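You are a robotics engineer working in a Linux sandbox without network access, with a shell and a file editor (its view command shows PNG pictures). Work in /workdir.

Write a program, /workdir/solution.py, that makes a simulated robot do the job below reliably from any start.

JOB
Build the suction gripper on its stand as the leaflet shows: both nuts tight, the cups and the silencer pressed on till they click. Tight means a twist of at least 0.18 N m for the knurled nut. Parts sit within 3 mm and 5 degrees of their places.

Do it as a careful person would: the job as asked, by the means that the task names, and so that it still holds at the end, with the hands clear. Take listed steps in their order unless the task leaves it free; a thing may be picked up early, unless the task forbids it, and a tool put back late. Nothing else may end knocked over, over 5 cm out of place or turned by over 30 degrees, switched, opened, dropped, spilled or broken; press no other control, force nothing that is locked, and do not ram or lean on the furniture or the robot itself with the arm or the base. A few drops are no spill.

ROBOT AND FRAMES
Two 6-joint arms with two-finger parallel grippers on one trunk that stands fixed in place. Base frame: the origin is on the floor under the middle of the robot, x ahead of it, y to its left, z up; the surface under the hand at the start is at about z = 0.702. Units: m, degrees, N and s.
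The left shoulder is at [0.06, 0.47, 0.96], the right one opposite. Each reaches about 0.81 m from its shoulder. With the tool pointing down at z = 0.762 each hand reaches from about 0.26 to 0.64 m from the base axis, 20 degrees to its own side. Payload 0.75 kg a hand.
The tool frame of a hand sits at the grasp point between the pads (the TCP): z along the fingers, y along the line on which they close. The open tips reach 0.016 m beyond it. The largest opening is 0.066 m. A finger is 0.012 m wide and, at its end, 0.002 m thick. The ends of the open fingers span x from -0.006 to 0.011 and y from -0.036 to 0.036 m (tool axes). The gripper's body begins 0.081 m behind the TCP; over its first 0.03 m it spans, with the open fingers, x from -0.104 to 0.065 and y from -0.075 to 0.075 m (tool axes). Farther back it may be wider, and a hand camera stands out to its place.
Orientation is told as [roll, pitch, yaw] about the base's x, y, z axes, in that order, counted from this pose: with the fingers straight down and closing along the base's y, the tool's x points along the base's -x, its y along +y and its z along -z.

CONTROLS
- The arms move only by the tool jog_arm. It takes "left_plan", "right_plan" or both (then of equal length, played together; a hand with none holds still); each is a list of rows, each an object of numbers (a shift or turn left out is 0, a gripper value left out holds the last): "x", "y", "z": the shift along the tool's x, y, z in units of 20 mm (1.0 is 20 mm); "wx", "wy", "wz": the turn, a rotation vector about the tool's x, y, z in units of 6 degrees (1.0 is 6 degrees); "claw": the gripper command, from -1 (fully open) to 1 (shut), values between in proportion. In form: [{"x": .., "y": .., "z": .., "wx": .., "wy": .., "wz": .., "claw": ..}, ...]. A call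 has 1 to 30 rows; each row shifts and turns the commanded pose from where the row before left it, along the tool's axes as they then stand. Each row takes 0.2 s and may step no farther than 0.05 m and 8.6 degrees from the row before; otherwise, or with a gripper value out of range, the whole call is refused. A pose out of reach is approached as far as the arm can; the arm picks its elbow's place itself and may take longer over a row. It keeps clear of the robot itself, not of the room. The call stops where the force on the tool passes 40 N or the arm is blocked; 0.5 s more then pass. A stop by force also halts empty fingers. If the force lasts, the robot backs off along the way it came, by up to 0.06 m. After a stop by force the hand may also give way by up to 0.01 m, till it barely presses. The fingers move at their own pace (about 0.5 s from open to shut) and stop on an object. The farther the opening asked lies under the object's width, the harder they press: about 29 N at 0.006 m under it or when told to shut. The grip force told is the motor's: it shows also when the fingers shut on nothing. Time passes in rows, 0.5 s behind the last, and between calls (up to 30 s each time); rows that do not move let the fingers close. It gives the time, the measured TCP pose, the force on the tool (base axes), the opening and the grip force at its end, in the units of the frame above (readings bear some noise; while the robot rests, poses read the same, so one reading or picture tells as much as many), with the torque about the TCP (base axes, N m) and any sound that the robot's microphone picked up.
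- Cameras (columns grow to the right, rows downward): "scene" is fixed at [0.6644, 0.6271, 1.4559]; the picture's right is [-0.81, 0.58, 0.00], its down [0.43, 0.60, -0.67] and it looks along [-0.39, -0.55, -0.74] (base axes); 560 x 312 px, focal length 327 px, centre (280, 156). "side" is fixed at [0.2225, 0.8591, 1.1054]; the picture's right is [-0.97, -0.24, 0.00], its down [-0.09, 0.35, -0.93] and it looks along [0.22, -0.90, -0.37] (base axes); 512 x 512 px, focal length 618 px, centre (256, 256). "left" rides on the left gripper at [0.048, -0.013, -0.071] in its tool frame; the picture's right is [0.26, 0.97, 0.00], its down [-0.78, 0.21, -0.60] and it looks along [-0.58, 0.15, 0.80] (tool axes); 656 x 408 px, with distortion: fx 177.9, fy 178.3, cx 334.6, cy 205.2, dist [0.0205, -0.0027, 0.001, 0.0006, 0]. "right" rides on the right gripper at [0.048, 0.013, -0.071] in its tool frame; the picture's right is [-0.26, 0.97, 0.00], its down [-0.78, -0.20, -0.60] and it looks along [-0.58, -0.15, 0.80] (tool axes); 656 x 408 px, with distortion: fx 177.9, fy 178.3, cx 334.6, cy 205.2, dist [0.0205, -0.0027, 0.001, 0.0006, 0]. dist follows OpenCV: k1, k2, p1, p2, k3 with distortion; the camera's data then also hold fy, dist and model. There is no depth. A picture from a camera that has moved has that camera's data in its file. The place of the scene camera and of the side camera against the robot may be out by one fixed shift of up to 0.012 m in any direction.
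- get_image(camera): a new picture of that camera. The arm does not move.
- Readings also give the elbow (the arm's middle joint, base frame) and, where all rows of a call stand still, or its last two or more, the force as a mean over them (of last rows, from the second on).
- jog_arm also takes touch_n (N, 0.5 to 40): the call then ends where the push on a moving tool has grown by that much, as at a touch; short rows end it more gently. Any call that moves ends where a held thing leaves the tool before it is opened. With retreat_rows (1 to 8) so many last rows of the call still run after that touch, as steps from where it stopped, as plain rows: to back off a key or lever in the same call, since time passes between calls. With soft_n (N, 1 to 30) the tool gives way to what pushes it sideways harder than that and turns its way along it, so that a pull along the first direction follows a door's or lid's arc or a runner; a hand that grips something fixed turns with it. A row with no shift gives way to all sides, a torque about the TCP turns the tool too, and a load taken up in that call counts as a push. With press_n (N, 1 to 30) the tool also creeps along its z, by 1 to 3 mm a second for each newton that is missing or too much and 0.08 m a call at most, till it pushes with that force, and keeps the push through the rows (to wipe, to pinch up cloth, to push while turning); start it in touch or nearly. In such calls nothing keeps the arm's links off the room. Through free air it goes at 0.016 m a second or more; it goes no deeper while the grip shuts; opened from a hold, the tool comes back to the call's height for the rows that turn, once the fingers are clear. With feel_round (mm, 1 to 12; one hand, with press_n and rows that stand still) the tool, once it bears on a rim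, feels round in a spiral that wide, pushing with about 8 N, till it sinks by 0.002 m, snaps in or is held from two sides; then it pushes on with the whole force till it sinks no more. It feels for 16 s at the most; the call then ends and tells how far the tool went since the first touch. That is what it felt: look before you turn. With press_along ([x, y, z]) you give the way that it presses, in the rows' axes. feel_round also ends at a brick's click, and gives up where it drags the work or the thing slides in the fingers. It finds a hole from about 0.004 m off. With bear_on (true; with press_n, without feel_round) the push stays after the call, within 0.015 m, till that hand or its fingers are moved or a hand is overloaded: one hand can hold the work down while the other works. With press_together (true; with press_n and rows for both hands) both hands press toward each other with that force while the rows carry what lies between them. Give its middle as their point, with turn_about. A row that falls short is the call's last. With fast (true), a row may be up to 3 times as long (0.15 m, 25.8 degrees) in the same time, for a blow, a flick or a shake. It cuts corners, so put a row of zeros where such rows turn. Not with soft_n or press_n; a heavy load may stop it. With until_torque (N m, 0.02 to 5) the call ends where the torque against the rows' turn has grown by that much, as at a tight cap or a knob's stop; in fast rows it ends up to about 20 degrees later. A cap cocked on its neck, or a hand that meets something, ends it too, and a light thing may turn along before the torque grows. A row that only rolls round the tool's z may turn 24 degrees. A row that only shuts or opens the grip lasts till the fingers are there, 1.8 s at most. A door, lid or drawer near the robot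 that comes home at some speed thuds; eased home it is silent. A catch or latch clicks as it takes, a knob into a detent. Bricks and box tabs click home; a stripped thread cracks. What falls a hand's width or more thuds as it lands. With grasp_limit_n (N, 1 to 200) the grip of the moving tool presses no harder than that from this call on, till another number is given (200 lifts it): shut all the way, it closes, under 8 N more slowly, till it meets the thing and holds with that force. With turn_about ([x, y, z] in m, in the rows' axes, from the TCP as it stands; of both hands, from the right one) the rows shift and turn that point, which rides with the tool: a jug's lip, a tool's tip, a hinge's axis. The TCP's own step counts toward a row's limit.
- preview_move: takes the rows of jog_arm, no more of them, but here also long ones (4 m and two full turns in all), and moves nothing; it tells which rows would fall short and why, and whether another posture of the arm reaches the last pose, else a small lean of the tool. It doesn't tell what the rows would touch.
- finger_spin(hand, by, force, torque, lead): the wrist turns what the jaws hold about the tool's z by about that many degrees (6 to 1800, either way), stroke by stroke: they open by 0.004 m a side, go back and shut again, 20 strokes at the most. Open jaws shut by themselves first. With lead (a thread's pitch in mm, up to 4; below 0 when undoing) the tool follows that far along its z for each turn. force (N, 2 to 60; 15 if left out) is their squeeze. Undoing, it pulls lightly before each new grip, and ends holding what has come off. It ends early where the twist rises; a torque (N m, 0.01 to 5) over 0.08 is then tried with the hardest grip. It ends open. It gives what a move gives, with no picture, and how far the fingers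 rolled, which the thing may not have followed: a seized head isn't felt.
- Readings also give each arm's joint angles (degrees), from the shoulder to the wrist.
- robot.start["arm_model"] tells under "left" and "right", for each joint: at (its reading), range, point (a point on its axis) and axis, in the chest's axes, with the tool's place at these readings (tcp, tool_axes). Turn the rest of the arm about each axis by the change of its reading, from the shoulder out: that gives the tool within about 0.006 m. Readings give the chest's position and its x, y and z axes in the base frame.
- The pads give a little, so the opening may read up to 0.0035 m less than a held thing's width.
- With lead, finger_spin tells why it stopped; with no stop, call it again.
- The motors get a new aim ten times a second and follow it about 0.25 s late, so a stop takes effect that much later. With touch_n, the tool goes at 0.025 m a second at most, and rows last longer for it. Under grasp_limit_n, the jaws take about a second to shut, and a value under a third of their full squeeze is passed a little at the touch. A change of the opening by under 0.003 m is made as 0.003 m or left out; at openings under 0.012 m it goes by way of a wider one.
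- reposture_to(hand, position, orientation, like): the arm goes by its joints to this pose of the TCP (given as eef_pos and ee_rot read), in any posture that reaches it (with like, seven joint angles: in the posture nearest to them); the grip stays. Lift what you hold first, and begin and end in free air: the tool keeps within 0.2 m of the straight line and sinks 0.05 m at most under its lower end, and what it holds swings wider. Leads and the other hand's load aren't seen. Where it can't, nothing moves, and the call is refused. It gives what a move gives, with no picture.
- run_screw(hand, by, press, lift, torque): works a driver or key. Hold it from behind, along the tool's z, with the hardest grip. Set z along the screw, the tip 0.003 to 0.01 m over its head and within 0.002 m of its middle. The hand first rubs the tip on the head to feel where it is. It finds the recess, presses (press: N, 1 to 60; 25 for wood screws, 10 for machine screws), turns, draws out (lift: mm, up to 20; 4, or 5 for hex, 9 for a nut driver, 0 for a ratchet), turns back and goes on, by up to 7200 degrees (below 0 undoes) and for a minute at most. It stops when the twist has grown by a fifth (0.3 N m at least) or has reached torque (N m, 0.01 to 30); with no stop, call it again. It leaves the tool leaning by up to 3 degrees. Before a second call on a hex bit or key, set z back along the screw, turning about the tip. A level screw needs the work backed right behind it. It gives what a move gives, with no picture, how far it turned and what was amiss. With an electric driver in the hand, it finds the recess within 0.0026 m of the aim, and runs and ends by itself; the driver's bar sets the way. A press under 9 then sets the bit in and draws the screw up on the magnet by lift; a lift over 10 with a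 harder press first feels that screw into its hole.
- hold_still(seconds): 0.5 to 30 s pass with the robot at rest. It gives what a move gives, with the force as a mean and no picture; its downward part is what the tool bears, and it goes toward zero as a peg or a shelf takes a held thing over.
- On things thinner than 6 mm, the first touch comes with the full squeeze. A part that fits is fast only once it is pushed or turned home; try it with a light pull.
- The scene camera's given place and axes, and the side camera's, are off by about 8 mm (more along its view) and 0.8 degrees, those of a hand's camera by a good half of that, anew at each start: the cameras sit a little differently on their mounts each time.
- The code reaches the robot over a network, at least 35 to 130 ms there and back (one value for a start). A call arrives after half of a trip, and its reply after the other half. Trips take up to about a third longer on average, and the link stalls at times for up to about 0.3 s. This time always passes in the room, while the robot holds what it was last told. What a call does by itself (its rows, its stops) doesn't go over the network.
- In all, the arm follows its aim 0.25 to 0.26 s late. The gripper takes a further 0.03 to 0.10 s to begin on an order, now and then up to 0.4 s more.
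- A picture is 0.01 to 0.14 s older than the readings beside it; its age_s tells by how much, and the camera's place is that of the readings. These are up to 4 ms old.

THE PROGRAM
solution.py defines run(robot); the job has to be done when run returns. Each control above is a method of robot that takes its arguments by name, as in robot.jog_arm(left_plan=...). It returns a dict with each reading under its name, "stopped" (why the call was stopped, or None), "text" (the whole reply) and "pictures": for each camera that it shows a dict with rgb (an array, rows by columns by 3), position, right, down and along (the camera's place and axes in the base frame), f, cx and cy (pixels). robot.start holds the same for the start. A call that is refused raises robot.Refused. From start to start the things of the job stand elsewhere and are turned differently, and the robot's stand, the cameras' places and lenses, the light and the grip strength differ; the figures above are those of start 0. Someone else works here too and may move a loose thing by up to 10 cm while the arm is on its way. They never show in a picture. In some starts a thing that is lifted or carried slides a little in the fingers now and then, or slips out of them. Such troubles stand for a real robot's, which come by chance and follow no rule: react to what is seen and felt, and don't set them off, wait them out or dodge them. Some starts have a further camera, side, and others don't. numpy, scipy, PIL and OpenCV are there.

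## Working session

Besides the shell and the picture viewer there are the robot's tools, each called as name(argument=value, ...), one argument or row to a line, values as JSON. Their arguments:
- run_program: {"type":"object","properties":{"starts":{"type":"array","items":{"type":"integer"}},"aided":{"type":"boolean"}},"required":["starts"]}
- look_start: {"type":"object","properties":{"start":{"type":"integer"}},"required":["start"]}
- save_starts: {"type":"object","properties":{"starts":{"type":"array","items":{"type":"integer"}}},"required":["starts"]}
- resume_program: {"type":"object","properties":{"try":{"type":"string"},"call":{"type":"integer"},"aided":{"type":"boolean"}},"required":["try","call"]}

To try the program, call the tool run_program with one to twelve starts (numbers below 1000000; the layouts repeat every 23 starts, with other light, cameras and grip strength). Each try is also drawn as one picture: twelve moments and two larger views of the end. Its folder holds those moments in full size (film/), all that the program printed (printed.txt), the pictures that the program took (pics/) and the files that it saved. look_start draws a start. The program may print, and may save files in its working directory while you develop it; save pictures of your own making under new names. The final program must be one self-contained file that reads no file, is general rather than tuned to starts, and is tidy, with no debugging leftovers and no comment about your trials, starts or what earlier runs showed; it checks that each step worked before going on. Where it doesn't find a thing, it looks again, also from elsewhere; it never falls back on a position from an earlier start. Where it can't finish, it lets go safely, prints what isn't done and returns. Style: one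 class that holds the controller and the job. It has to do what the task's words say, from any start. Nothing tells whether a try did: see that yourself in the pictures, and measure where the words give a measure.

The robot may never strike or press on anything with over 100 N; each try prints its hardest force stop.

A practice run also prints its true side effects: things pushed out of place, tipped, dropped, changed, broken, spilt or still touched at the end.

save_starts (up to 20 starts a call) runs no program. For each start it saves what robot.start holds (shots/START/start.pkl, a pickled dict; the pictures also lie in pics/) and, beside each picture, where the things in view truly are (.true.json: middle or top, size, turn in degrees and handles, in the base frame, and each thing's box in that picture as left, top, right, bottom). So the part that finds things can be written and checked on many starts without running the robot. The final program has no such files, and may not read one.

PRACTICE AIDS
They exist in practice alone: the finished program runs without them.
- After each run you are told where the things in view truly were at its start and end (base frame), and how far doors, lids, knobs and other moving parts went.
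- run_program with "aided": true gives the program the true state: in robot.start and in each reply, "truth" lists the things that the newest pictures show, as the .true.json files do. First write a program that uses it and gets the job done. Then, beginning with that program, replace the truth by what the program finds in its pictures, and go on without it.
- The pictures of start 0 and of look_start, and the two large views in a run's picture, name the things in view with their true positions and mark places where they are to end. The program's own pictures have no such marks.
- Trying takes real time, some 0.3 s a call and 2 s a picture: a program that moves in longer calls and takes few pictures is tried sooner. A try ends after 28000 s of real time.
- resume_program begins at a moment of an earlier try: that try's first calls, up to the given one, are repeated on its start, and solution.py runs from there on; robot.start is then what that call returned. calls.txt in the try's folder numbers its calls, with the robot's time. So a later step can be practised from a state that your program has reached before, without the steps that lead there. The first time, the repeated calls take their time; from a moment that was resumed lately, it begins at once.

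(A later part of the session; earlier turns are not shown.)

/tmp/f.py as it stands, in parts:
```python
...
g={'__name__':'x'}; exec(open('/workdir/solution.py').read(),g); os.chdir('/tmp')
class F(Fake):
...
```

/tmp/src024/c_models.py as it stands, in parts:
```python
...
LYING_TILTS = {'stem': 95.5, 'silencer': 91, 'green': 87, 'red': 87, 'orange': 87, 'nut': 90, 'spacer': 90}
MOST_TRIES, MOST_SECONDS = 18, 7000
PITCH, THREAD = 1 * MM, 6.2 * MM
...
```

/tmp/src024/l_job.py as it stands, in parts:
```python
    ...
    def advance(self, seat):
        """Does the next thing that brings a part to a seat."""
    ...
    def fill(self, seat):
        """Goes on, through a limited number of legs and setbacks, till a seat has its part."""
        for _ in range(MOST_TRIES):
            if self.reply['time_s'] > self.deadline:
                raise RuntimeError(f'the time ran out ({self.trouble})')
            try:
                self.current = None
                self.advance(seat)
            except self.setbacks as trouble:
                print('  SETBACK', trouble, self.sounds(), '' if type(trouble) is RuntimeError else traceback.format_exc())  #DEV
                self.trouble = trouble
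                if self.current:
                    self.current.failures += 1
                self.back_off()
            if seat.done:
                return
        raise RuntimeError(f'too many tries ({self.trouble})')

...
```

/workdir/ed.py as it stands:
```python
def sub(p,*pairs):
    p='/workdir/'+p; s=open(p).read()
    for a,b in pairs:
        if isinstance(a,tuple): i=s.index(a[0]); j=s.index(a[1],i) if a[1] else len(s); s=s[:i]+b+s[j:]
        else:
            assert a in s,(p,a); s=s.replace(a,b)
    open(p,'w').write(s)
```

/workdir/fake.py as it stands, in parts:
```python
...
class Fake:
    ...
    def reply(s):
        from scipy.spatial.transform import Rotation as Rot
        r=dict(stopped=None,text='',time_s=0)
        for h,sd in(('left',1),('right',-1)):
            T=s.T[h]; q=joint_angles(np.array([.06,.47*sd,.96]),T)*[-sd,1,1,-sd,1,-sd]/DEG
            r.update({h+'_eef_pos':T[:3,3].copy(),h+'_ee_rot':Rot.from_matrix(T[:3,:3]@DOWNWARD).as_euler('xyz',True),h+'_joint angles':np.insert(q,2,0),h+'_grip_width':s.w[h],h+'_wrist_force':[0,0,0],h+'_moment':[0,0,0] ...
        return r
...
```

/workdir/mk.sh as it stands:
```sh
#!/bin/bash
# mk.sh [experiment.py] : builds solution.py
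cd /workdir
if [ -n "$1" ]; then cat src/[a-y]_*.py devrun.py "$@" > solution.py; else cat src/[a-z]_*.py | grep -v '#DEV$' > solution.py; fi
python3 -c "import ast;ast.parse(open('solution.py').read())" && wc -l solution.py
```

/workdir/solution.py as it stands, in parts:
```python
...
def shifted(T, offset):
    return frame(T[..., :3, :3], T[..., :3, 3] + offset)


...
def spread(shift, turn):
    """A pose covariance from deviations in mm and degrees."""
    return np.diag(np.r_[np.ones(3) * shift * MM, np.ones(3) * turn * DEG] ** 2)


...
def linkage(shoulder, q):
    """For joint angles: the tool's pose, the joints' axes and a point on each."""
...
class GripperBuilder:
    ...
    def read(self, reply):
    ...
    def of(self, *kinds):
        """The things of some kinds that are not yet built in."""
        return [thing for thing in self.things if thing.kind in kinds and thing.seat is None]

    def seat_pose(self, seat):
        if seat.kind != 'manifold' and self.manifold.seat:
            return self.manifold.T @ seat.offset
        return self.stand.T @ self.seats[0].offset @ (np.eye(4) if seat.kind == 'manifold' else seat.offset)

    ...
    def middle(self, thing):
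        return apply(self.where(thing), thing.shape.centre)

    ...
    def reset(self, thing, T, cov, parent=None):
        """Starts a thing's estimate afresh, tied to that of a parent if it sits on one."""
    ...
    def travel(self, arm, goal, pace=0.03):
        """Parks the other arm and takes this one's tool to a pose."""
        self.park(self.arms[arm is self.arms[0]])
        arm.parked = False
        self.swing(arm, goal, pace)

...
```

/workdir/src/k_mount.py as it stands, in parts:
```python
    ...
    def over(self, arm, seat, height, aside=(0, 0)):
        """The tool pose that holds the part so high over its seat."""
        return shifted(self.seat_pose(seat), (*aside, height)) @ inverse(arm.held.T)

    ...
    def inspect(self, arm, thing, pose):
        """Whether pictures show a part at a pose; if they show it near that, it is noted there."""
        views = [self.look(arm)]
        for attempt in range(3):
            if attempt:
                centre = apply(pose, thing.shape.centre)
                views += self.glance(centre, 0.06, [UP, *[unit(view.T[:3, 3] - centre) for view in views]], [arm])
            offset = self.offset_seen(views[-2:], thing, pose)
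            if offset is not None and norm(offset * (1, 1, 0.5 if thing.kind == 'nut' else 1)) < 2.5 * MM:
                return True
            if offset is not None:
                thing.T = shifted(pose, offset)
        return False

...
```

```bash
cd /workdir && cat > /tmp/ed5.py <<'EOF'
import sys; sys.path.insert(0,'/workdir')
from ed import sub
sub('src/k_mount.py',("                thing.T = shifted(pose, offset)\n","                self.reset(thing, shifted(pose, offset), spread(2.5, 3))\n"))
sub('src/l_job.py',("                self.trouble = trouble\n","                print(f'Setback ({seat.kind}): {trouble}')\n                self.trouble = trouble\n"))
sub('src/c_models.py',("18, 7000","18, 4800"))
EOF
python3 /tmp/ed5.py; ./mk.sh e15.py; cat > /tmp/f4.py <<'EOF'
exec(open('/tmp/f.py').read().split("f=F(3)")[0])
import io,contextlib,glob
f=F(3); f.n=-10**6; b=g['restore'](f,glob.glob('/workdir/runs/024_start89/ck11_*.pkl')[0])
for a in b.arms: f.T[a.name]=linkage(a.shoulder,a.command).T
b.read(f.reply())
def go(s):
    o=io.StringIO()
    try:
        with contextlib.redirect_stdout(o): b.advance(s)
    except RuntimeError as e: print('ERR',e)
    print([' '.join(l.split()[:2]) for l in o.getvalue().split('\n') if l.strip() and '#' not in l and 'BAD' not in l and 'UNSET' not in l][:24],s.thing is not None,s.proud)
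s=b.seats[11]; t=b.of('nut')[0]; t.sure=True
b.confirm=lambda *a:True; b.see_held=lambda *a:None; b.start_thread=lambda arm,seat:setattr(seat,'proud',.0062); b.enter=lambda arm,seat:b.travel(arm,b.over(arm,seat,.006))
b.offset_seen=lambda views,thing,pose,leave=0: (b.seat_pose(s)-pose)[:3,3]
for i in range(5):
    go(s); print('   ',t.sure,t.sided,b.middle(t)*1e3,t.T[:3,2]); t.sure=True
EOF
python3 /tmp/f4.py 2>&1 | cut -c1-200; ./mk.sh; python3 lint.py | grep -v 'unused local'; sed -n '/^    def fill/,$p' solution.py | head -24
```

```text
2185 solution.py
['route nut', 'route nut', 'shut nut', 'route nut', 'put nut'] False 0.0
    False False [ 488.22 -198.57  709.97] [-1.   -0.01  0.01]
['route nut', 'route nut', 'shut nut', 'route nut', 'put nut'] False 0.0
    False False [ 495.56 -200.    713.3 ] [-1.  0. -0.]
ERR a nut slid down its stud, so it is upside down
['route nut', 'route nut', 'shut nut', 'route nut'] False 0.0062
    True True [505.92 -70.33 783.32] [-0.  0. -1.]
['route nut', 'shut nut', 'route nut', 'put nut'] False 0.0062
    False True [ 371.63 -323.58  712.36] [ 0.   -1.    0.01]
['route nut', 'shut nut', 'route nut', 'put nut'] False 0.0062
    False True [ 495.58 -200.03  713.3 ] [-1.  0.  0.]
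2064 solution.py
long lines 0
    def fill(self, seat):
        """Goes on, through a limited number of legs and setbacks, till a seat has its part."""
        for _ in range(MOST_TRIES):
            if self.reply['time_s'] > self.deadline:
                raise RuntimeError(f'the time ran out ({self.trouble})')
            try:
                self.current = None
                self.advance(seat)
            except self.setbacks as trouble:
                print(f'Setback ({seat.kind}): {trouble}')
                self.trouble = trouble
                if self.current:
                    self.current.failures += 1
                self.back_off()
            if seat.done:
                return
        raise RuntimeError(f'too many tries ({self.trouble})')

    def survey(self):
        views = self.take_bearings() + self.sweep()
        self.review(views, [])
        self.take_stock([view for view in views if view.T[2, 3] < TABLE + 0.33], list(SHAPES))
        self.floor = TABLE + 0.025
```

```bash
cd /workdir && ./mk.sh && rm -rf /tmp/src025 && cp -r src /tmp/src025 && cp solution.py /tmp/final025.py && grep -c 'DEV\|pickle' solution.py
```

```text
2064 solution.py
0
```

run_program(
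  starts=[94,98,99,101,102,103,104,106,109,112,113,114],
)

```text
start 94: the program ran to its end; ended at 436 s after 257 calls; force stops 0; side effects: sg manifold is still touched; picture: runs/025_start94/film.png
truly, at the start (base frame, m): gripper manifold middle [0.455, 0.177, 0.729], turned 0.0 degrees; keeper plate middle [0.49, -0.272, 0.72], turned 0.0 degrees; suction stem middle [0.365, 0.329, 0.745], turned -96.0 degrees; suction stem middle [0.36, 0.281, 0.745], turned -96.0 degrees; suction stem middle [0.415, 0.324, 0.745], turned -96.0 degrees; suction stem middle [0.41, 0.276, 0.745], turned -96.0 degrees; suction stem middle [0.464, 0.319, 0.745], turned -96.0 degrees; suction stem middle [0.46, 0.271, 0.745], turned -96.0 degrees; spacer middle [0.514, 0.314, 0.733], turned -96.0 degrees; spacer middle [0.509, 0.266, 0.733], turned -96.0 degrees; green suction cup middle [0.312, -0.161, 0.713], turned 165.0 degrees; green suction cup middle [0.478, -0.322, 0.718], turned 100.0 degrees; red suction cup middle [0.442, -0.206, 0.718], turned 75.0 degrees; red suction cup middle [0.327, -0.407, 0.718], turned -164.0 degrees; orange suction cup middle [0.526, -0.379, 0.728], turned 95.0 degrees; orange suction cup middle [0.476, -0.383, 0.728], turned 68.0 degrees
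truly, at the end (base frame, m): gripper manifold middle [0.497, -0.04, 0.776], turned -88.0 degrees; keeper plate middle [0.49, -0.272, 0.72], turned 0.0 degrees; suction stem middle [0.365, 0.329, 0.745], turned -96.0 degrees; suction stem middle [0.36, 0.281, 0.745], turned -96.0 degrees; suction stem middle [0.415, 0.324, 0.745], turned -96.0 degrees; suction stem middle [0.41, 0.276, 0.745], turned -96.0 degrees; suction stem middle [0.464, 0.319, 0.745], turned -96.0 degrees; suction stem middle [0.46, 0.271, 0.745], turned -96.0 degrees; spacer middle [0.514, 0.314, 0.733], turned -96.0 degrees; spacer middle [0.509, 0.266, 0.733], turned -96.0 degrees; green suction cup middle [0.312, -0.161, 0.713], turned 165.0 degrees; green suction cup middle [0.478, -0.322, 0.718], turned 100.0 degrees; red suction cup middle [0.442, -0.206, 0.718], turned 75.0 degrees; red suction cup middle [0.327, -0.407, 0.718], turned -164.0 degrees; orange suction cup middle [0.526, -0.379, 0.728], turned 95.0 degrees; orange suction cup middle [0.476, -0.383, 0.728], turned 68.0 degrees
Setback (manifold): a part did not go in
Setback (manifold): the arm was stopped on its way
Setback (manifold): the arm was stopped on its way
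Setback (manifold): the arm was stopped on its way
Setback (manifold): the arm was stopped on its way
Setback (manifold): the arm was stopped on its way
Setback (manifold): the arm was stopped on its way
Setback (manifold): the arm was stopped on its way
Setback (manifold): the arm was stopped on its way
Setback (manifold): the arm was stopped on its way
Setback (manifold): the arm was stopped on its way
Setback (manifold): the arm was stopped on its way
Setback (manifold): the arm was stopped on its way
Setback (manifold): the arm was stopped on its way
Setback (manifold): the arm was stopped on its way
Setback (manifold): the arm was stopped on its way
Setback (manifold): the arm was stopped on its way
Setback (manifold): the arm was stopped on its way
Stopped: too many tries (the arm was stopped on its way). Not done: manifold, stem, stem, stem, stem, stem, stem, spacer, spacer, keeper, nut, nut, green, red, orange, green, red, orange, silencer

start 98: the program ran to its end; ended at 2504 s after 1657 calls; force stops 0; side effects: none; picture: runs/025_start98/film.png
truly, at the start (base frame, m): gripper manifold middle [0.503, 0.19, 0.729], turned 7.0 degrees; keeper plate middle [0.571, -0.26, 0.72], turned 6.0 degrees; suction stem middle [0.426, 0.378, 0.745], turned -100.0 degrees; suction stem middle [0.417, 0.331, 0.745], turned -100.0 degrees; suction stem middle [0.475, 0.369, 0.745], turned -100.0 degrees; suction stem middle [0.466, 0.322, 0.745], turned -100.0 degrees; suction stem middle [0.524, 0.36, 0.745], turned -100.0 degrees; suction stem middle [0.516, 0.313, 0.745], turned -100.0 degrees; spacer middle [0.573, 0.351, 0.733], turned -100.0 degrees; spacer middle [0.565, 0.304, 0.733], turned -100.0 degrees; green suction cup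 middle [0.408, -0.171, 0.713], turned -121.0 degrees; green suction cup middle [0.47, -0.128, 0.713], turned -130.0 degrees; red suction cup middle [0.492, -0.063, 0.718], turned -164.0 degrees; red suction cup middle [0.563, -0.06, 0.728], turned 107.0 degrees; orange suction cup middle [0.646, -0.401, 0.728], turned -78.0 degrees; orange suction cup middle [0.362, -0.308, 0.712], turned 148.0 degrees
truly, at the end (base frame, m): gripper manifold middle [0.555, 0.0, 0.759], turned -89.0 degrees; keeper plate middle [0.555, 0.019, 0.772], turned 90.0 degrees; suction stem middle [0.572, 0.02, 0.773], turned 166.0 degrees; suction stem middle [0.571, 0.07, 0.773], turned 165.0 degrees; suction stem middle [0.572, -0.03, 0.773], turned -44.0 degrees; suction stem middle [0.537, 0.07, 0.773], turned 166.0 degrees; suction stem middle [0.538, 0.02, 0.773], turned -45.0 degrees; suction stem middle [0.539, -0.03, 0.773], turned -44.0 degrees; green suction cup middle [0.537, 0.07, 0.816], turned 176.0 degrees; green suction cup middle [0.571, 0.07, 0.816], turned 41.0 degrees; red suction cup middle [0.572, 0.02, 0.816], turned -121.0 degrees; red suction cup middle [0.538, 0.02, 0.816], turned -90.0 degrees; orange suction cup middle [0.538, -0.03, 0.816], turned -73.0 degrees; orange suction cup middle [0.572, -0.03, 0.816], turned -149.0 degrees; knurled nut middle [0.554, 0.11, 0.783], turned 105.0 degrees; knurled nut middle [0.556, -0.07, 0.783], turned -111.0 degrees
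Setback (stem): a part did not go in
Setback (spacer): a part is not where it was
Setback (keeper): a part does not sit at its place
Setback (nut): the fingers missed a nut
Setback (green): a part did not go in
Setback (orange): a part did not go in
The gripper is built.

start 99: the program ran to its end; ended at 2191 s after 1503 calls; force stops 0; side effects: none; picture: runs/025_start99/film.png
truly, at the start (base frame, m): gripper manifold middle [0.496, 0.157, 0.729], turned 8.0 degrees; keeper plate middle [0.532, -0.285, 0.72], turned -3.0 degrees; suction stem middle [0.421, 0.31, 0.745], turned -89.0 degrees; suction stem middle [0.423, 0.262, 0.745], turned -89.0 degrees; suction stem middle [0.471, 0.311, 0.745], turned -89.0 degrees; suction stem middle [0.473, 0.263, 0.745], turned -89.0 degrees; suction stem middle [0.521, 0.312, 0.745], turned -89.0 degrees; suction stem middle [0.523, 0.264, 0.745], turned -89.0 degrees; spacer middle [0.571, 0.314, 0.733], turned -89.0 degrees; spacer middle [0.573, 0.266, 0.733], turned -89.0 degrees; green suction cup middle [0.418, -0.217, 0.713], turned -140.0 degrees; green suction cup middle [0.596, -0.409, 0.729], turned 102.0 degrees; red suction cup middle [0.363, -0.402, 0.718], turned 39.0 degrees; red suction cup middle [0.582, -0.199, 0.718], turned 158.0 degrees; orange suction cup middle [0.438, -0.185, 0.712], turned -98.0 degrees; orange suction cup middle [0.587, -0.077, 0.722], turned 142.0 degrees
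truly, at the end (base frame, m): gripper manifold middle [0.555, -0.05, 0.759], turned -90.0 degrees; keeper plate middle [0.555, -0.029, 0.772], turned 90.0 degrees; suction stem middle [0.572, -0.08, 0.773], turned 166.0 degrees; suction stem middle [0.572, 0.021, 0.773], turned -165.0 degrees; suction stem middle [0.538, -0.08, 0.773], turned 165.0 degrees; suction stem middle [0.572, -0.029, 0.773], turned -134.0 degrees; suction stem middle [0.538, -0.029, 0.773], turned -44.0 degrees; suction stem middle [0.538, 0.021, 0.773], turned -165.0 degrees; spacer middle [0.555, 0.061, 0.761], turned -70.0 degrees; spacer middle [0.555, -0.12, 0.761], turned -93.0 degrees; green suction cup middle [0.572, 0.021, 0.816], turned -150.0 degrees; green suction cup middle [0.538, 0.021, 0.816], turned -105.0 degrees; red suction cup middle [0.572, -0.029, 0.816], turned 160.0 degrees; red suction cup middle [0.538, -0.029, 0.816], turned 130.0 degrees; orange suction cup middle [0.538, -0.08, 0.816], turned -169.0 degrees; orange suction cup middle [0.572, -0.08, 0.816], turned 118.0 degrees
Setback (stem): a part did not go in
Setback (stem): a part is not where it was
Setback (stem): a part is not where it was
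Setback (green): a part did not go in
The gripper is built.

start 101: the program ran to its end; ended at 2043 s after 1332 calls; force stops 0; side effects: none; picture: runs/025_start101/film.png
truly, at the start (base frame, m): gripper manifold middle [0.282, 0.158, 0.729], turned 96.0 degrees; keeper plate middle [0.386, -0.174, 0.72], turned 0.0 degrees; suction stem middle [0.267, 0.397, 0.745], turned -90.0 degrees; suction stem middle [0.266, 0.349, 0.745], turned -90.0 degrees; suction stem middle [0.317, 0.397, 0.745], turned -90.0 degrees; suction stem middle [0.316, 0.349, 0.745], turned -90.0 degrees; suction stem middle [0.367, 0.397, 0.745], turned -90.0 degrees; suction stem middle [0.366, 0.349, 0.745], turned -90.0 degrees; spacer middle [0.417, 0.397, 0.733], turned -90.0 degrees; spacer middle [0.416, 0.349, 0.733], turned -90.0 degrees; green suction cup middle [0.253, -0.255, 0.713], turned -89.0 degrees; green suction cup middle [0.335, -0.038, 0.713], turned 165.0 degrees; red suction cup middle [0.453, -0.108, 0.718], turned 16.0 degrees; red suction cup middle [0.364, -0.327, 0.734], turned -89.0 degrees; orange suction cup middle [0.391, -0.215, 0.712], turned -105.0 degrees; orange suction cup middle [0.414, -0.326, 0.734], turned -89.0 degrees
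truly, at the end (base frame, m): gripper manifold middle [0.405, 0.05, 0.759], turned -90.0 degrees; keeper plate middle [0.405, 0.071, 0.772], turned 90.0 degrees; suction stem middle [0.388, 0.02, 0.773], turned 29.0 degrees; suction stem middle [0.388, 0.07, 0.773], turned 59.0 degrees; suction stem middle [0.388, 0.12, 0.773], turned -169.0 degrees; suction stem middle [0.422, 0.02, 0.773], turned 120.0 degrees; suction stem middle [0.422, 0.07, 0.773], turned 159.0 degrees; suction stem middle [0.422, 0.12, 0.773], turned 104.0 degrees; spacer middle [0.406, -0.02, 0.761], turned 87.0 degrees; spacer middle [0.405, 0.161, 0.761], turned 51.0 degrees; green suction cup middle [0.422, 0.12, 0.818], turned 78.0 degrees; green suction cup middle [0.388, 0.12, 0.816], turned -117.0 degrees; red suction cup middle [0.388, 0.07, 0.816], turned -47.0 degrees; red suction cup middle [0.422, 0.07, 0.816], turned 18.0 degrees; orange suction cup middle [0.388, 0.02, 0.816], turned 108.0 degrees; orange suction cup middle [0.422, 0.02, 0.816], turned -165.0 degrees
Setback (nut): a nut slid down its stud, so it is upside down
Setback (red): a part did not go in
The gripper is built.

start 102: the program ran to its end; ended at 1989 s after 1282 calls; force stops 0; side effects: none; picture: runs/025_start102/film.png
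truly, at the start (base frame, m): gripper manifold middle [0.401, 0.123, 0.729], turned 19.0 degrees; keeper plate middle [0.462, -0.333, 0.72], turned -3.0 degrees; suction stem middle [0.327, 0.295, 0.745], turned -86.0 degrees; suction stem middle [0.331, 0.247, 0.745], turned -86.0 degrees; suction stem middle [0.377, 0.299, 0.745], turned -86.0 degrees; suction stem middle [0.381, 0.251, 0.745], turned -86.0 degrees; suction stem middle [0.427, 0.303, 0.745], turned -86.0 degrees; suction stem middle [0.431, 0.255, 0.745], turned -86.0 degrees; spacer middle [0.477, 0.307, 0.733], turned -86.0 degrees; spacer middle [0.48, 0.259, 0.733], turned -86.0 degrees; green suction cup middle [0.252, -0.274, 0.713], turned 163.0 degrees; green suction cup middle [0.304, -0.454, 0.72], turned -180.0 degrees; red suction cup middle [0.469, -0.148, 0.728], turned -92.0 degrees; red suction cup middle [0.268, -0.358, 0.718], turned 33.0 degrees; orange suction cup middle [0.266, -0.189, 0.712], turned 165.0 degrees; orange suction cup middle [0.427, -0.164, 0.722], turned -19.0 degrees
truly, at the end (base frame, m): gripper manifold middle [0.455, -0.1, 0.759], turned -90.0 degrees; keeper plate middle [0.455, -0.079, 0.772], turned 90.0 degrees; suction stem middle [0.438, -0.08, 0.773], turned -34.0 degrees; suction stem middle [0.439, -0.13, 0.773], turned 17.0 degrees; suction stem middle [0.472, -0.13, 0.773], turned -28.0 degrees; suction stem middle [0.438, -0.03, 0.773], turned 4.0 degrees; suction stem middle [0.471, -0.03, 0.773], turned -24.0 degrees; suction stem middle [0.471, -0.08, 0.773], turned -13.0 degrees; spacer middle [0.455, -0.17, 0.761], turned -2.0 degrees; spacer middle [0.454, 0.01, 0.761], turned -168.0 degrees; green suction cup middle [0.471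, -0.03, 0.816], turned 134.0 degrees; green suction cup middle [0.438, -0.03, 0.816], turned 82.0 degrees; red suction cup middle [0.471, -0.08, 0.816], turned -76.0 degrees; red suction cup middle [0.438, -0.08, 0.816], turned -125.0 degrees; orange suction cup middle [0.439, -0.13, 0.816], turned -178.0 degrees; orange suction cup middle [0.472, -0.13, 0.816], turned -103.0 degrees
Setback (nut): a part did not go in
The gripper is built.

start 103: the program ran to its end; ended at 2068 s after 1359 calls; force stops 0; side effects: none; picture: runs/025_start103/film.png
truly, at the start (base frame, m): gripper manifold middle [0.413, 0.135, 0.729], turned -10.0 degrees; keeper plate middle [0.44, -0.322, 0.72], turned 0.0 degrees; suction stem middle [0.353, 0.298, 0.745], turned -89.0 degrees; suction stem middle [0.353, 0.25, 0.745], turned -89.0 degrees; suction stem middle [0.403, 0.298, 0.745], turned -89.0 degrees; suction stem middle [0.403, 0.25, 0.745], turned -89.0 degrees; suction stem middle [0.453, 0.299, 0.745], turned -89.0 degrees; suction stem middle [0.453, 0.251, 0.745], turned -89.0 degrees; spacer middle [0.503, 0.3, 0.733], turned -89.0 degrees; spacer middle [0.503, 0.252, 0.733], turned -89.0 degrees; green suction cup middle [0.352, -0.261, 0.713], turned 177.0 degrees; green suction cup middle [0.525, -0.464, 0.729], turned 178.0 degrees; red suction cup middle [0.31, -0.136, 0.718], turned 105.0 degrees; red suction cup middle [0.318, -0.412, 0.734], turned 65.0 degrees; orange suction cup middle [0.384, -0.276, 0.712], turned 6.0 degrees; orange suction cup middle [0.264, -0.283, 0.712], turned -129.0 degrees
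truly, at the end (base frame, m): gripper manifold middle [0.455, -0.1, 0.759], turned -91.0 degrees; keeper plate middle [0.455, -0.08, 0.772], turned 89.0 degrees; suction stem middle [0.439, -0.03, 0.773], turned 15.0 degrees; suction stem middle [0.472, -0.03, 0.773], turned -179.0 degrees; suction stem middle [0.472, -0.081, 0.773], turned -17.0 degrees; suction stem middle [0.438, -0.08, 0.773], turned 165.0 degrees; suction stem middle [0.471, -0.13, 0.773], turned -32.0 degrees; suction stem middle [0.438, -0.13, 0.773], turned -46.0 degrees; spacer middle [0.456, 0.01, 0.761], turned -67.0 degrees; green suction cup middle [0.439, -0.03, 0.816], turned 166.0 degrees; green suction cup middle [0.473, -0.03, 0.816], turned 80.0 degrees; red suction cup middle [0.472, -0.081, 0.816], turned -33.0 degrees; red suction cup middle [0.438, -0.08, 0.816], turned -163.0 degrees; orange suction cup middle [0.438, -0.13, 0.816], turned 170.0 degrees; orange suction cup middle [0.471, -0.13, 0.816], turned -56.0 degrees; knurled nut middle [0.456, 0.01, 0.783], turned -163.0 degrees
Setback (manifold): a part slipped out of the fingers
Setback (manifold): a part did not go in
Setback (stem): a part did not go in
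The gripper is built.

start 104: the program ran to its end; ended at 1865 s after 1254 calls; force stops 0; side effects: none; picture: runs/025_start104/film.png
truly, at the start (base frame, m): gripper manifold middle [0.333, 0.105, 0.729], turned 110.0 degrees; keeper plate middle [0.44, -0.272, 0.72], turned 0.0 degrees; suction stem middle [0.3, 0.324, 0.745], turned -84.0 degrees; suction stem middle [0.304, 0.276, 0.745], turned -84.0 degrees; suction stem middle [0.349, 0.329, 0.745], turned -84.0 degrees; suction stem middle [0.354, 0.281, 0.745], turned -84.0 degrees; suction stem middle [0.399, 0.334, 0.745], turned -84.0 degrees; suction stem middle [0.404, 0.286, 0.745], turned -84.0 degrees; spacer middle [0.449, 0.339, 0.733], turned -84.0 degrees; spacer middle [0.454, 0.291, 0.733], turned -84.0 degrees; green suction cup middle [0.325, -0.185, 0.713], turned -108.0 degrees; green suction cup middle [0.287, -0.329, 0.713], turned -133.0 degrees; red suction cup middle [0.547, -0.137, 0.723], turned 168.0 degrees; red suction cup middle [0.271, -0.393, 0.718], turned 19.0 degrees; orange suction cup middle [0.412, -0.422, 0.728], turned -165.0 degrees; orange suction cup middle [0.479, -0.235, 0.712], turned -77.0 degrees
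truly, at the end (base frame, m): gripper manifold middle [0.455, -0.05, 0.759], turned -89.0 degrees; keeper plate middle [0.455, -0.029, 0.772], turned 91.0 degrees; suction stem middle [0.438, -0.03, 0.773], turned -14.0 degrees; suction stem middle [0.439, -0.08, 0.773], turned -14.0 degrees; suction stem middle [0.472, -0.08, 0.773], turned -43.0 degrees; suction stem middle [0.437, 0.02, 0.773], turned 165.0 degrees; suction stem middle [0.472, 0.02, 0.773], turned 144.0 degrees; suction stem middle [0.472, -0.03, 0.773], turned -14.0 degrees; spacer middle [0.454, 0.06, 0.761], turned -4.0 degrees; spacer middle [0.456, -0.12, 0.761], turned 163.0 degrees; green suction cup middle [0.437, 0.02, 0.816], turned -157.0 degrees; green suction cup middle [0.472, 0.02, 0.816], turned -176.0 degrees; red suction cup middle [0.438, -0.03, 0.816], turned 26.0 degrees; red suction cup middle [0.472, -0.03, 0.816], turned 154.0 degrees; orange suction cup middle [0.472, -0.08, 0.816], turned -92.0 degrees; orange suction cup middle [0.439, -0.08, 0.816], turned -92.0 degrees
Setback (orange): the part in the hand is not seen as it should be
The gripper is built.

start 106: the program ran to its end; ended at 3750 s after 2221 calls; force stops 0; side effects: none; picture: runs/025_start106/film.png
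truly, at the start (base frame, m): gripper manifold middle [0.476, 0.033, 0.729], turned -4.0 degrees; keeper plate middle [0.424, -0.43, 0.72], turned 2.0 degrees; suction stem middle [0.363, 0.179, 0.745], turned -84.0 degrees; suction stem middle [0.368, 0.132, 0.745], turned -84.0 degrees; suction stem middle [0.412, 0.185, 0.745], turned -84.0 degrees; suction stem middle [0.417, 0.137, 0.745], turned -84.0 degrees; suction stem middle [0.462, 0.19, 0.745], turned -84.0 degrees; suction stem middle [0.467, 0.143, 0.745], turned -84.0 degrees; spacer middle [0.512, 0.196, 0.733], turned -84.0 degrees; spacer middle [0.517, 0.148, 0.733], turned -84.0 degrees; green suction cup middle [0.297, -0.322, 0.713], turned 175.0 degrees; green suction cup middle [0.379, -0.347, 0.713], turned 69.0 degrees; red suction cup middle [0.389, -0.281, 0.718], turned 126.0 degrees; red suction cup middle [0.483, -0.256, 0.728], turned 6.0 degrees; orange suction cup middle [0.496, -0.509, 0.728], turned 73.0 degrees; orange suction cup middle [0.506, -0.367, 0.712], turned -72.0 degrees
truly, at the end (base frame, m): gripper manifold middle [0.505, -0.2, 0.759], turned -91.0 degrees; keeper plate middle [0.504, -0.18, 0.772], turned -91.0 degrees; suction stem middle [0.522, -0.231, 0.773], turned -46.0 degrees; suction stem middle [0.523, -0.13, 0.773], turned -76.0 degrees; suction stem middle [0.488, -0.13, 0.773], turned 134.0 degrees; suction stem middle [0.522, -0.18, 0.773], turned -46.0 degrees; suction stem middle [0.488, -0.18, 0.773], turned -105.0 degrees; suction stem middle [0.487, -0.23, 0.773], turned 153.0 degrees; spacer middle [0.506, -0.09, 0.761], turned -170.0 degrees; spacer middle [0.504, -0.27, 0.761], turned -22.0 degrees; green suction cup middle [0.297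, -0.322, 0.713], turned 175.0 degrees; green suction cup middle [0.379, -0.347, 0.713], turned 69.0 degrees; red suction cup middle [0.389, -0.281, 0.718], turned 126.0 degrees; red suction cup middle [0.398, -0.181, 0.716], turned -101.0 degrees; orange suction cup middle [0.496, -0.509, 0.728], turned 73.0 degrees; orange suction cup middle [0.506, -0.367, 0.712], turned -72.0 degrees
Setback (stem): a part is not where it was
Setback (nut): the fingers missed a nut
Setback (nut): a nut did not get tight
Setback (nut): a nut did not get tight
Setback (nut): a part (nut) was not found
Setback (nut): a part (nut) was not found
Setback (nut): a part (nut) was not found
Setback (nut): a part (nut) was not found
Setback (nut): a part (nut) was not found
Setback (nut): a part (nut) was not found
Setback (nut): a part (nut) was not found
Setback (nut): a part (nut) was not found
Setback (nut): a part (nut) was not found
Setback (nut): a part (nut) was not found
Setback (nut): a part (nut) was not found
Setback (nut): a part (nut) was not found
Setback (nut): a part (nut) was not found
Setback (nut): a part (nut) was not found
Setback (nut): a part (nut) was not found
Setback (nut): a part (nut) was not found
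Setback (nut): a part (nut) was not found
Setback (nut): a part (nut) was not found
Stopped: too many tries (a part (nut) was not found). Not done: nut, green, red, orange, green, red, orange, silencer

start 109: the program ran to its end; ended at 1919 s after 1179 calls; force stops 0; side effects: none; picture: runs/025_start109/film.png
truly, at the start (base frame, m): gripper manifold middle [0.438, 0.297, 0.729], turned -8.0 degrees; keeper plate middle [0.508, -0.126, 0.72], turned 0.0 degrees; suction stem middle [0.357, 0.453, 0.745], turned -94.0 degrees; suction stem middle [0.354, 0.405, 0.745], turned -94.0 degrees; suction stem middle [0.407, 0.45, 0.745], turned -94.0 degrees; suction stem middle [0.404, 0.402, 0.745], turned -94.0 degrees; suction stem middle [0.457, 0.447, 0.745], turned -94.0 degrees; suction stem middle [0.454, 0.399, 0.745], turned -94.0 degrees; spacer middle [0.507, 0.444, 0.733], turned -94.0 degrees; spacer middle [0.504, 0.396, 0.733], turned -94.0 degrees; green suction cup middle [0.387, 0.056, 0.713], turned 114.0 degrees; green suction cup middle [0.356, -0.24, 0.713], turned -158.0 degrees; red suction cup middle [0.305, -0.143, 0.718], turned -125.0 degrees; red suction cup middle [0.483, -0.047, 0.718], turned -129.0 degrees; orange suction cup middle [0.515, -0.208, 0.734], turned -90.0 degrees; orange suction cup middle [0.427, -0.22, 0.728], turned -173.0 degrees
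truly, at the end (base frame, m): gripper manifold middle [0.505, 0.1, 0.759], turned -91.0 degrees; keeper plate middle [0.505, 0.12, 0.772], turned 89.0 degrees; suction stem middle [0.487, 0.07, 0.773], turned 146.0 degrees; suction stem middle [0.488, 0.12, 0.773], turned 24.0 degrees; suction stem middle [0.488, 0.17, 0.773], turned -175.0 degrees; suction stem middle [0.521, 0.07, 0.773], turned 104.0 degrees; suction stem middle [0.522, 0.12, 0.773], turned 105.0 degrees; suction stem middle [0.522, 0.17, 0.773], turned 14.0 degrees; spacer middle [0.506, 0.21, 0.761], turned -68.0 degrees; spacer middle [0.504, 0.03, 0.761], turned -143.0 degrees; green suction cup middle [0.488, 0.17, 0.816], turned 161.0 degrees; green suction cup middle [0.522, 0.17, 0.816], turned -79.0 degrees; red suction cup middle [0.522, 0.12, 0.816], turned -22.0 degrees; red suction cup middle [0.488, 0.12, 0.816], turned -172.0 degrees; orange suction cup middle [0.521, 0.07, 0.816], turned -31.0 degrees; orange suction cup middle [0.487, 0.07, 0.816], turned -126.0 degrees
The gripper is built.

start 112: the program ran to its end; ended at 2160 s after 1391 calls; force stops 0; side effects: none; picture: runs/025_start112/film.png
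truly, at the start (base frame, m): gripper manifold middle [0.438, 0.188, 0.729], turned -180.0 degrees; keeper plate middle [0.492, -0.225, 0.72], turned -2.0 degrees; suction stem middle [0.385, 0.326, 0.745], turned -92.0 degrees; suction stem middle [0.383, 0.278, 0.745], turned -92.0 degrees; suction stem middle [0.435, 0.324, 0.745], turned -92.0 degrees; suction stem middle [0.433, 0.276, 0.745], turned -92.0 degrees; suction stem middle [0.485, 0.321, 0.745], turned -92.0 degrees; suction stem middle [0.483, 0.274, 0.745], turned -92.0 degrees; spacer middle [0.535, 0.319, 0.733], turned -92.0 degrees; spacer middle [0.533, 0.271, 0.733], turned -92.0 degrees; green suction cup middle [0.338, -0.027, 0.713], turned -66.0 degrees; green suction cup middle [0.441, -0.359, 0.729], turned 121.0 degrees; red suction cup middle [0.318, -0.263, 0.718], turned 0.0 degrees; red suction cup middle [0.521, -0.27, 0.718], turned -86.0 degrees; orange suction cup middle [0.336, -0.188, 0.712], turned -106.0 degrees; orange suction cup middle [0.307, -0.356, 0.712], turned 150.0 degrees
truly, at the end (base frame, m): gripper manifold middle [0.505, 0.0, 0.759], turned -91.0 degrees; keeper plate middle [0.504, 0.019, 0.772], turned 89.0 degrees; suction stem middle [0.522, 0.019, 0.773], turned -10.0 degrees; suction stem middle [0.522, 0.069, 0.773], turned 165.0 degrees; suction stem middle [0.488, 0.07, 0.773], turned 165.0 degrees; suction stem middle [0.521, -0.031, 0.773], turned -165.0 degrees; suction stem middle [0.488, 0.02, 0.773], turned -180.0 degrees; suction stem middle [0.487, -0.03, 0.773], turned -78.0 degrees; spacer middle [0.506, 0.11, 0.761], turned -175.0 degrees; spacer middle [0.504, -0.071, 0.761], turned 112.0 degrees; green suction cup middle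 [0.488, 0.07, 0.816], turned 179.0 degrees; green suction cup middle [0.522, 0.069, 0.816], turned -179.0 degrees; red suction cup middle [0.522, 0.019, 0.816], turned -75.0 degrees; red suction cup middle [0.488, 0.02, 0.816], turned 72.0 degrees; orange suction cup middle [0.487, -0.03, 0.816], turned -150.0 degrees; orange suction cup middle [0.521, -0.031, 0.816], turned -178.0 degrees
Setback (nut): a part has moved in the fingers
Setback (nut): a nut was upside down
Setback (orange): a part did not go in
The gripper is built.

start 113: the program ran to its end; ended at 2336 s after 1470 calls; force stops 0; side effects: none; picture: runs/025_start113/film.png
truly, at the start (base frame, m): gripper manifold middle [0.323, 0.209, 0.729], turned -5.0 degrees; keeper plate middle [0.395, -0.23, 0.72], turned -3.0 degrees; suction stem middle [0.288, 0.366, 0.745], turned -73.0 degrees; suction stem middle [0.302, 0.32, 0.745], turned -73.0 degrees; suction stem middle [0.336, 0.38, 0.745], turned -73.0 degrees; suction stem middle [0.35, 0.334, 0.745], turned -73.0 degrees; suction stem middle [0.384, 0.395, 0.745], turned -73.0 degrees; suction stem middle [0.398, 0.349, 0.745], turned -73.0 degrees; spacer middle [0.432, 0.409, 0.733], turned -73.0 degrees; spacer middle [0.446, 0.363, 0.733], turned -73.0 degrees; green suction cup middle [0.21, 0.001, 0.713], turned 150.0 degrees; green suction cup middle [0.262, -0.349, 0.718], turned 156.0 degrees; red suction cup middle [0.35, -0.088, 0.719], turned -95.0 degrees; red suction cup middle [0.212, -0.374, 0.718], turned -163.0 degrees; orange suction cup middle [0.362, -0.146, 0.716], turned -93.0 degrees; orange suction cup middle [0.268, -0.267, 0.712], turned -107.0 degrees
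truly, at the end (base frame, m): gripper manifold middle [0.405, 0.0, 0.759], turned -91.0 degrees; keeper plate middle [0.405, 0.02, 0.772], turned -91.0 degrees; suction stem middle [0.387, -0.03, 0.773], turned 171.0 degrees; suction stem middle [0.388, 0.02, 0.773], turned -179.0 degrees; suction stem middle [0.389, 0.07, 0.773], turned -166.0 degrees; suction stem middle [0.422, -0.03, 0.773], turned 134.0 degrees; suction stem middle [0.422, 0.02, 0.773], turned 134.0 degrees; suction stem middle [0.422, 0.07, 0.773], turned 180.0 degrees; spacer middle [0.406, 0.109, 0.761], turned 99.0 degrees; spacer middle [0.404, -0.07, 0.761], turned -145.0 degrees; green suction cup middle [0.422, 0.07, 0.816], turned -124.0 degrees; green suction cup middle [0.389, 0.07, 0.816], turned 49.0 degrees; red suction cup middle [0.422, 0.02, 0.816], turned 116.0 degrees; red suction cup middle [0.388, 0.02, 0.816], turned 13.0 degrees; orange suction cup middle [0.422, -0.03, 0.816], turned -15.0 degrees; orange suction cup middle [0.387, -0.03, 0.816], turned -105.0 degrees
Setback (manifold): a part is not where it was
Setback (manifold): a part has moved in the fingers
Setback (nut): a nut was upside down
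Setback (green): the part in the hand is not seen as it should be
Setback (red): a part did not go in
The gripper is built.

start 114: the program ran to its end; ended at 2120 s after 1415 calls; force stops 0; side effects: none; picture: runs/025_start114/film.png
truly, at the start (base frame, m): gripper manifold middle [0.484, 0.031, 0.729], turned 31.0 degrees; keeper plate middle [0.558, -0.376, 0.72], turned 7.0 degrees; suction stem middle [0.423, 0.209, 0.745], turned -91.0 degrees; suction stem middle [0.423, 0.161, 0.745], turned -91.0 degrees; suction stem middle [0.473, 0.208, 0.745], turned -91.0 degrees; suction stem middle [0.473, 0.16, 0.745], turned -91.0 degrees; suction stem middle [0.523, 0.208, 0.745], turned -91.0 degrees; suction stem middle [0.523, 0.16, 0.745], turned -91.0 degrees; spacer middle [0.573, 0.207, 0.733], turned -91.0 degrees; spacer middle [0.573, 0.159, 0.733], turned -91.0 degrees; green suction cup middle [0.344, -0.436, 0.713], turned 150.0 degrees; green suction cup middle [0.512, -0.48, 0.729], turned 69.0 degrees; red suction cup middle [0.554, -0.224, 0.728], turned -158.0 degrees; red suction cup middle [0.45, -0.159, 0.718], turned -121.0 degrees; orange suction cup middle [0.527, -0.338, 0.712], turned 67.0 degrees; orange suction cup middle [0.385, -0.287, 0.712], turned -153.0 degrees
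truly, at the end (base frame, m): gripper manifold middle [0.555, -0.15, 0.759], turned -89.0 degrees; keeper plate middle [0.555, -0.13, 0.772], turned 91.0 degrees; suction stem middle [0.572, -0.08, 0.773], turned 147.0 degrees; suction stem middle [0.572, -0.13, 0.773], turned -45.0 degrees; suction stem middle [0.573, -0.18, 0.773], turned -74.0 degrees; suction stem middle [0.538, -0.08, 0.773], turned -132.0 degrees; suction stem middle [0.538, -0.13, 0.773], turned -152.0 degrees; suction stem middle [0.539, -0.18, 0.773], turned -149.0 degrees; spacer middle [0.556, -0.22, 0.761], turned -133.0 degrees; spacer middle [0.554, -0.04, 0.761], turned -65.0 degrees; green suction cup middle [0.538, -0.08, 0.816], turned 169.0 degrees; green suction cup middle [0.572, -0.08, 0.816], turned -171.0 degrees; red suction cup middle [0.538, -0.13, 0.816], turned -116.0 degrees; red suction cup middle [0.572, -0.13, 0.816], turned -54.0 degrees; orange suction cup middle [0.539, -0.18, 0.816], turned 3.0 degrees; orange suction cup middle [0.573, -0.18, 0.816], turned -127.0 degrees
Setback (manifold): the arm was stopped on its way
Setback (manifold): a part has moved in the fingers
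Setback (red): a part is not where it was
The gripper is built.
```

```bash
cd /workdir; ls runs/025_start101/film | tr '\n' ' '; python3 - <<'EOF'
import cv2,glob,numpy as np
ims=[]
for n in (98,99,101,102,103,104,109,112,113,114,94,106):
    f=sorted(glob.glob(f'runs/025_start{n}/pics/*.png'),key=lambda f:int(f.split('/')[-1].split('_')[0]))
    im=cv2.imread(f[-1])[30:330,150:510].copy(); cv2.putText(im,f'{n} {f[-1].split("/")[-1]}',(4,18),0,.55,(0,255,255),1); ims.append(im)
cv2.imwrite('v/a.png',np.vstack([np.hstack(ims[i:i+4]) for i in (0,4,8)]))
EOF
cat runs/025_start94/calls.txt | sed -n '165,257p' | awk '{printf "%s:%s%s ", $1,$2,substr($4,1,1)}'; ls runs/025_start94/pics/*.png | tail -3; cat $(ls runs/025_start94/pics/*right.json | tail -1) | head -c 600
```

```text
00_0s.png 01_60s.png 02_102s.png 03_202s.png 04_317s.png 05_492s.png 06_674s.png 07_936s.png 08_1156s.png 09_1437s.png 10_1687s.png 11_2043s.png 165:301.2g 166:302.4j 167:303.3j 168:304.4j 169:305.4j 170:305.4g 171:306.4j 172:307.2j 173:308.0j 174:309.0j 175:314.6j 176:316.0j 177:316.0g 178:317.2j 179:318.1j 180:319.0j 181:320.0j 182:320.1g 183:321.1j 184:322.0j 185:323.0j 186:323.9j 187:330.1j 188:331.2j 189:331.3g 190:332.3j 191:333.1j 192:334.6j 193:336.0j 194:336.1g 195:336.9j 196:337.6j 197:337.6g 198:340.2j 199:341.2j 200:342.1j 201:343.1j 202:346.5j 203:348.6j 204:348.7g 205:349.7j 206:350.6j 207:351.6j 208:352.4j 209:352.4g 210:353.6j 211:357.6j 212:358.6j 213:358.6g 214:359.6j 215:360.4j 216:361.1j 217:362.9j 218:364.4j 219:364.5g 220:365.2j 221:366.9j 222:368.9j 223:370.6j 224:372.7j 225:374.4j 226:376.4j 227:378.1j 228:380.1j 229:381.8j 230:383.9j 231:385.6j 232:387.7j 233:389.4j 234:391.4j 235:393.0j 236:395.1j 237:396.8j 238:398.9j 239:400.6j 240:402.4j 241:404.1j 242:406.2j 243:407.9j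 244:410.0j 245:411.7j 246:413.8j 247:415.4j 248:417.5j 249:419.2j 250:421.1j 251:422.8j 252:425.5j 253:427.2j 254:429.8j 255:431.5j 256:434.1j 257:435.8j runs/025_start94/pics/239_left.png
runs/025_start94/pics/243_left.png
runs/025_start94/pics/249_left.png
{"position": [0.3436, -0.2495, 0.8587], "right": [0.9579, 0.2404, 0.1567], "down": [-0.0396, -0.43, 0.902], "along": [0.2842, -0.8702, -0.4024], "f": 177.9, "cx": 334.6, "cy": 205.2, "fy": 178.3, "dist": [0.0205, -0.0027, 0.001, 0.0006, 0], "model": "radial", "age_s": 0.074}
```

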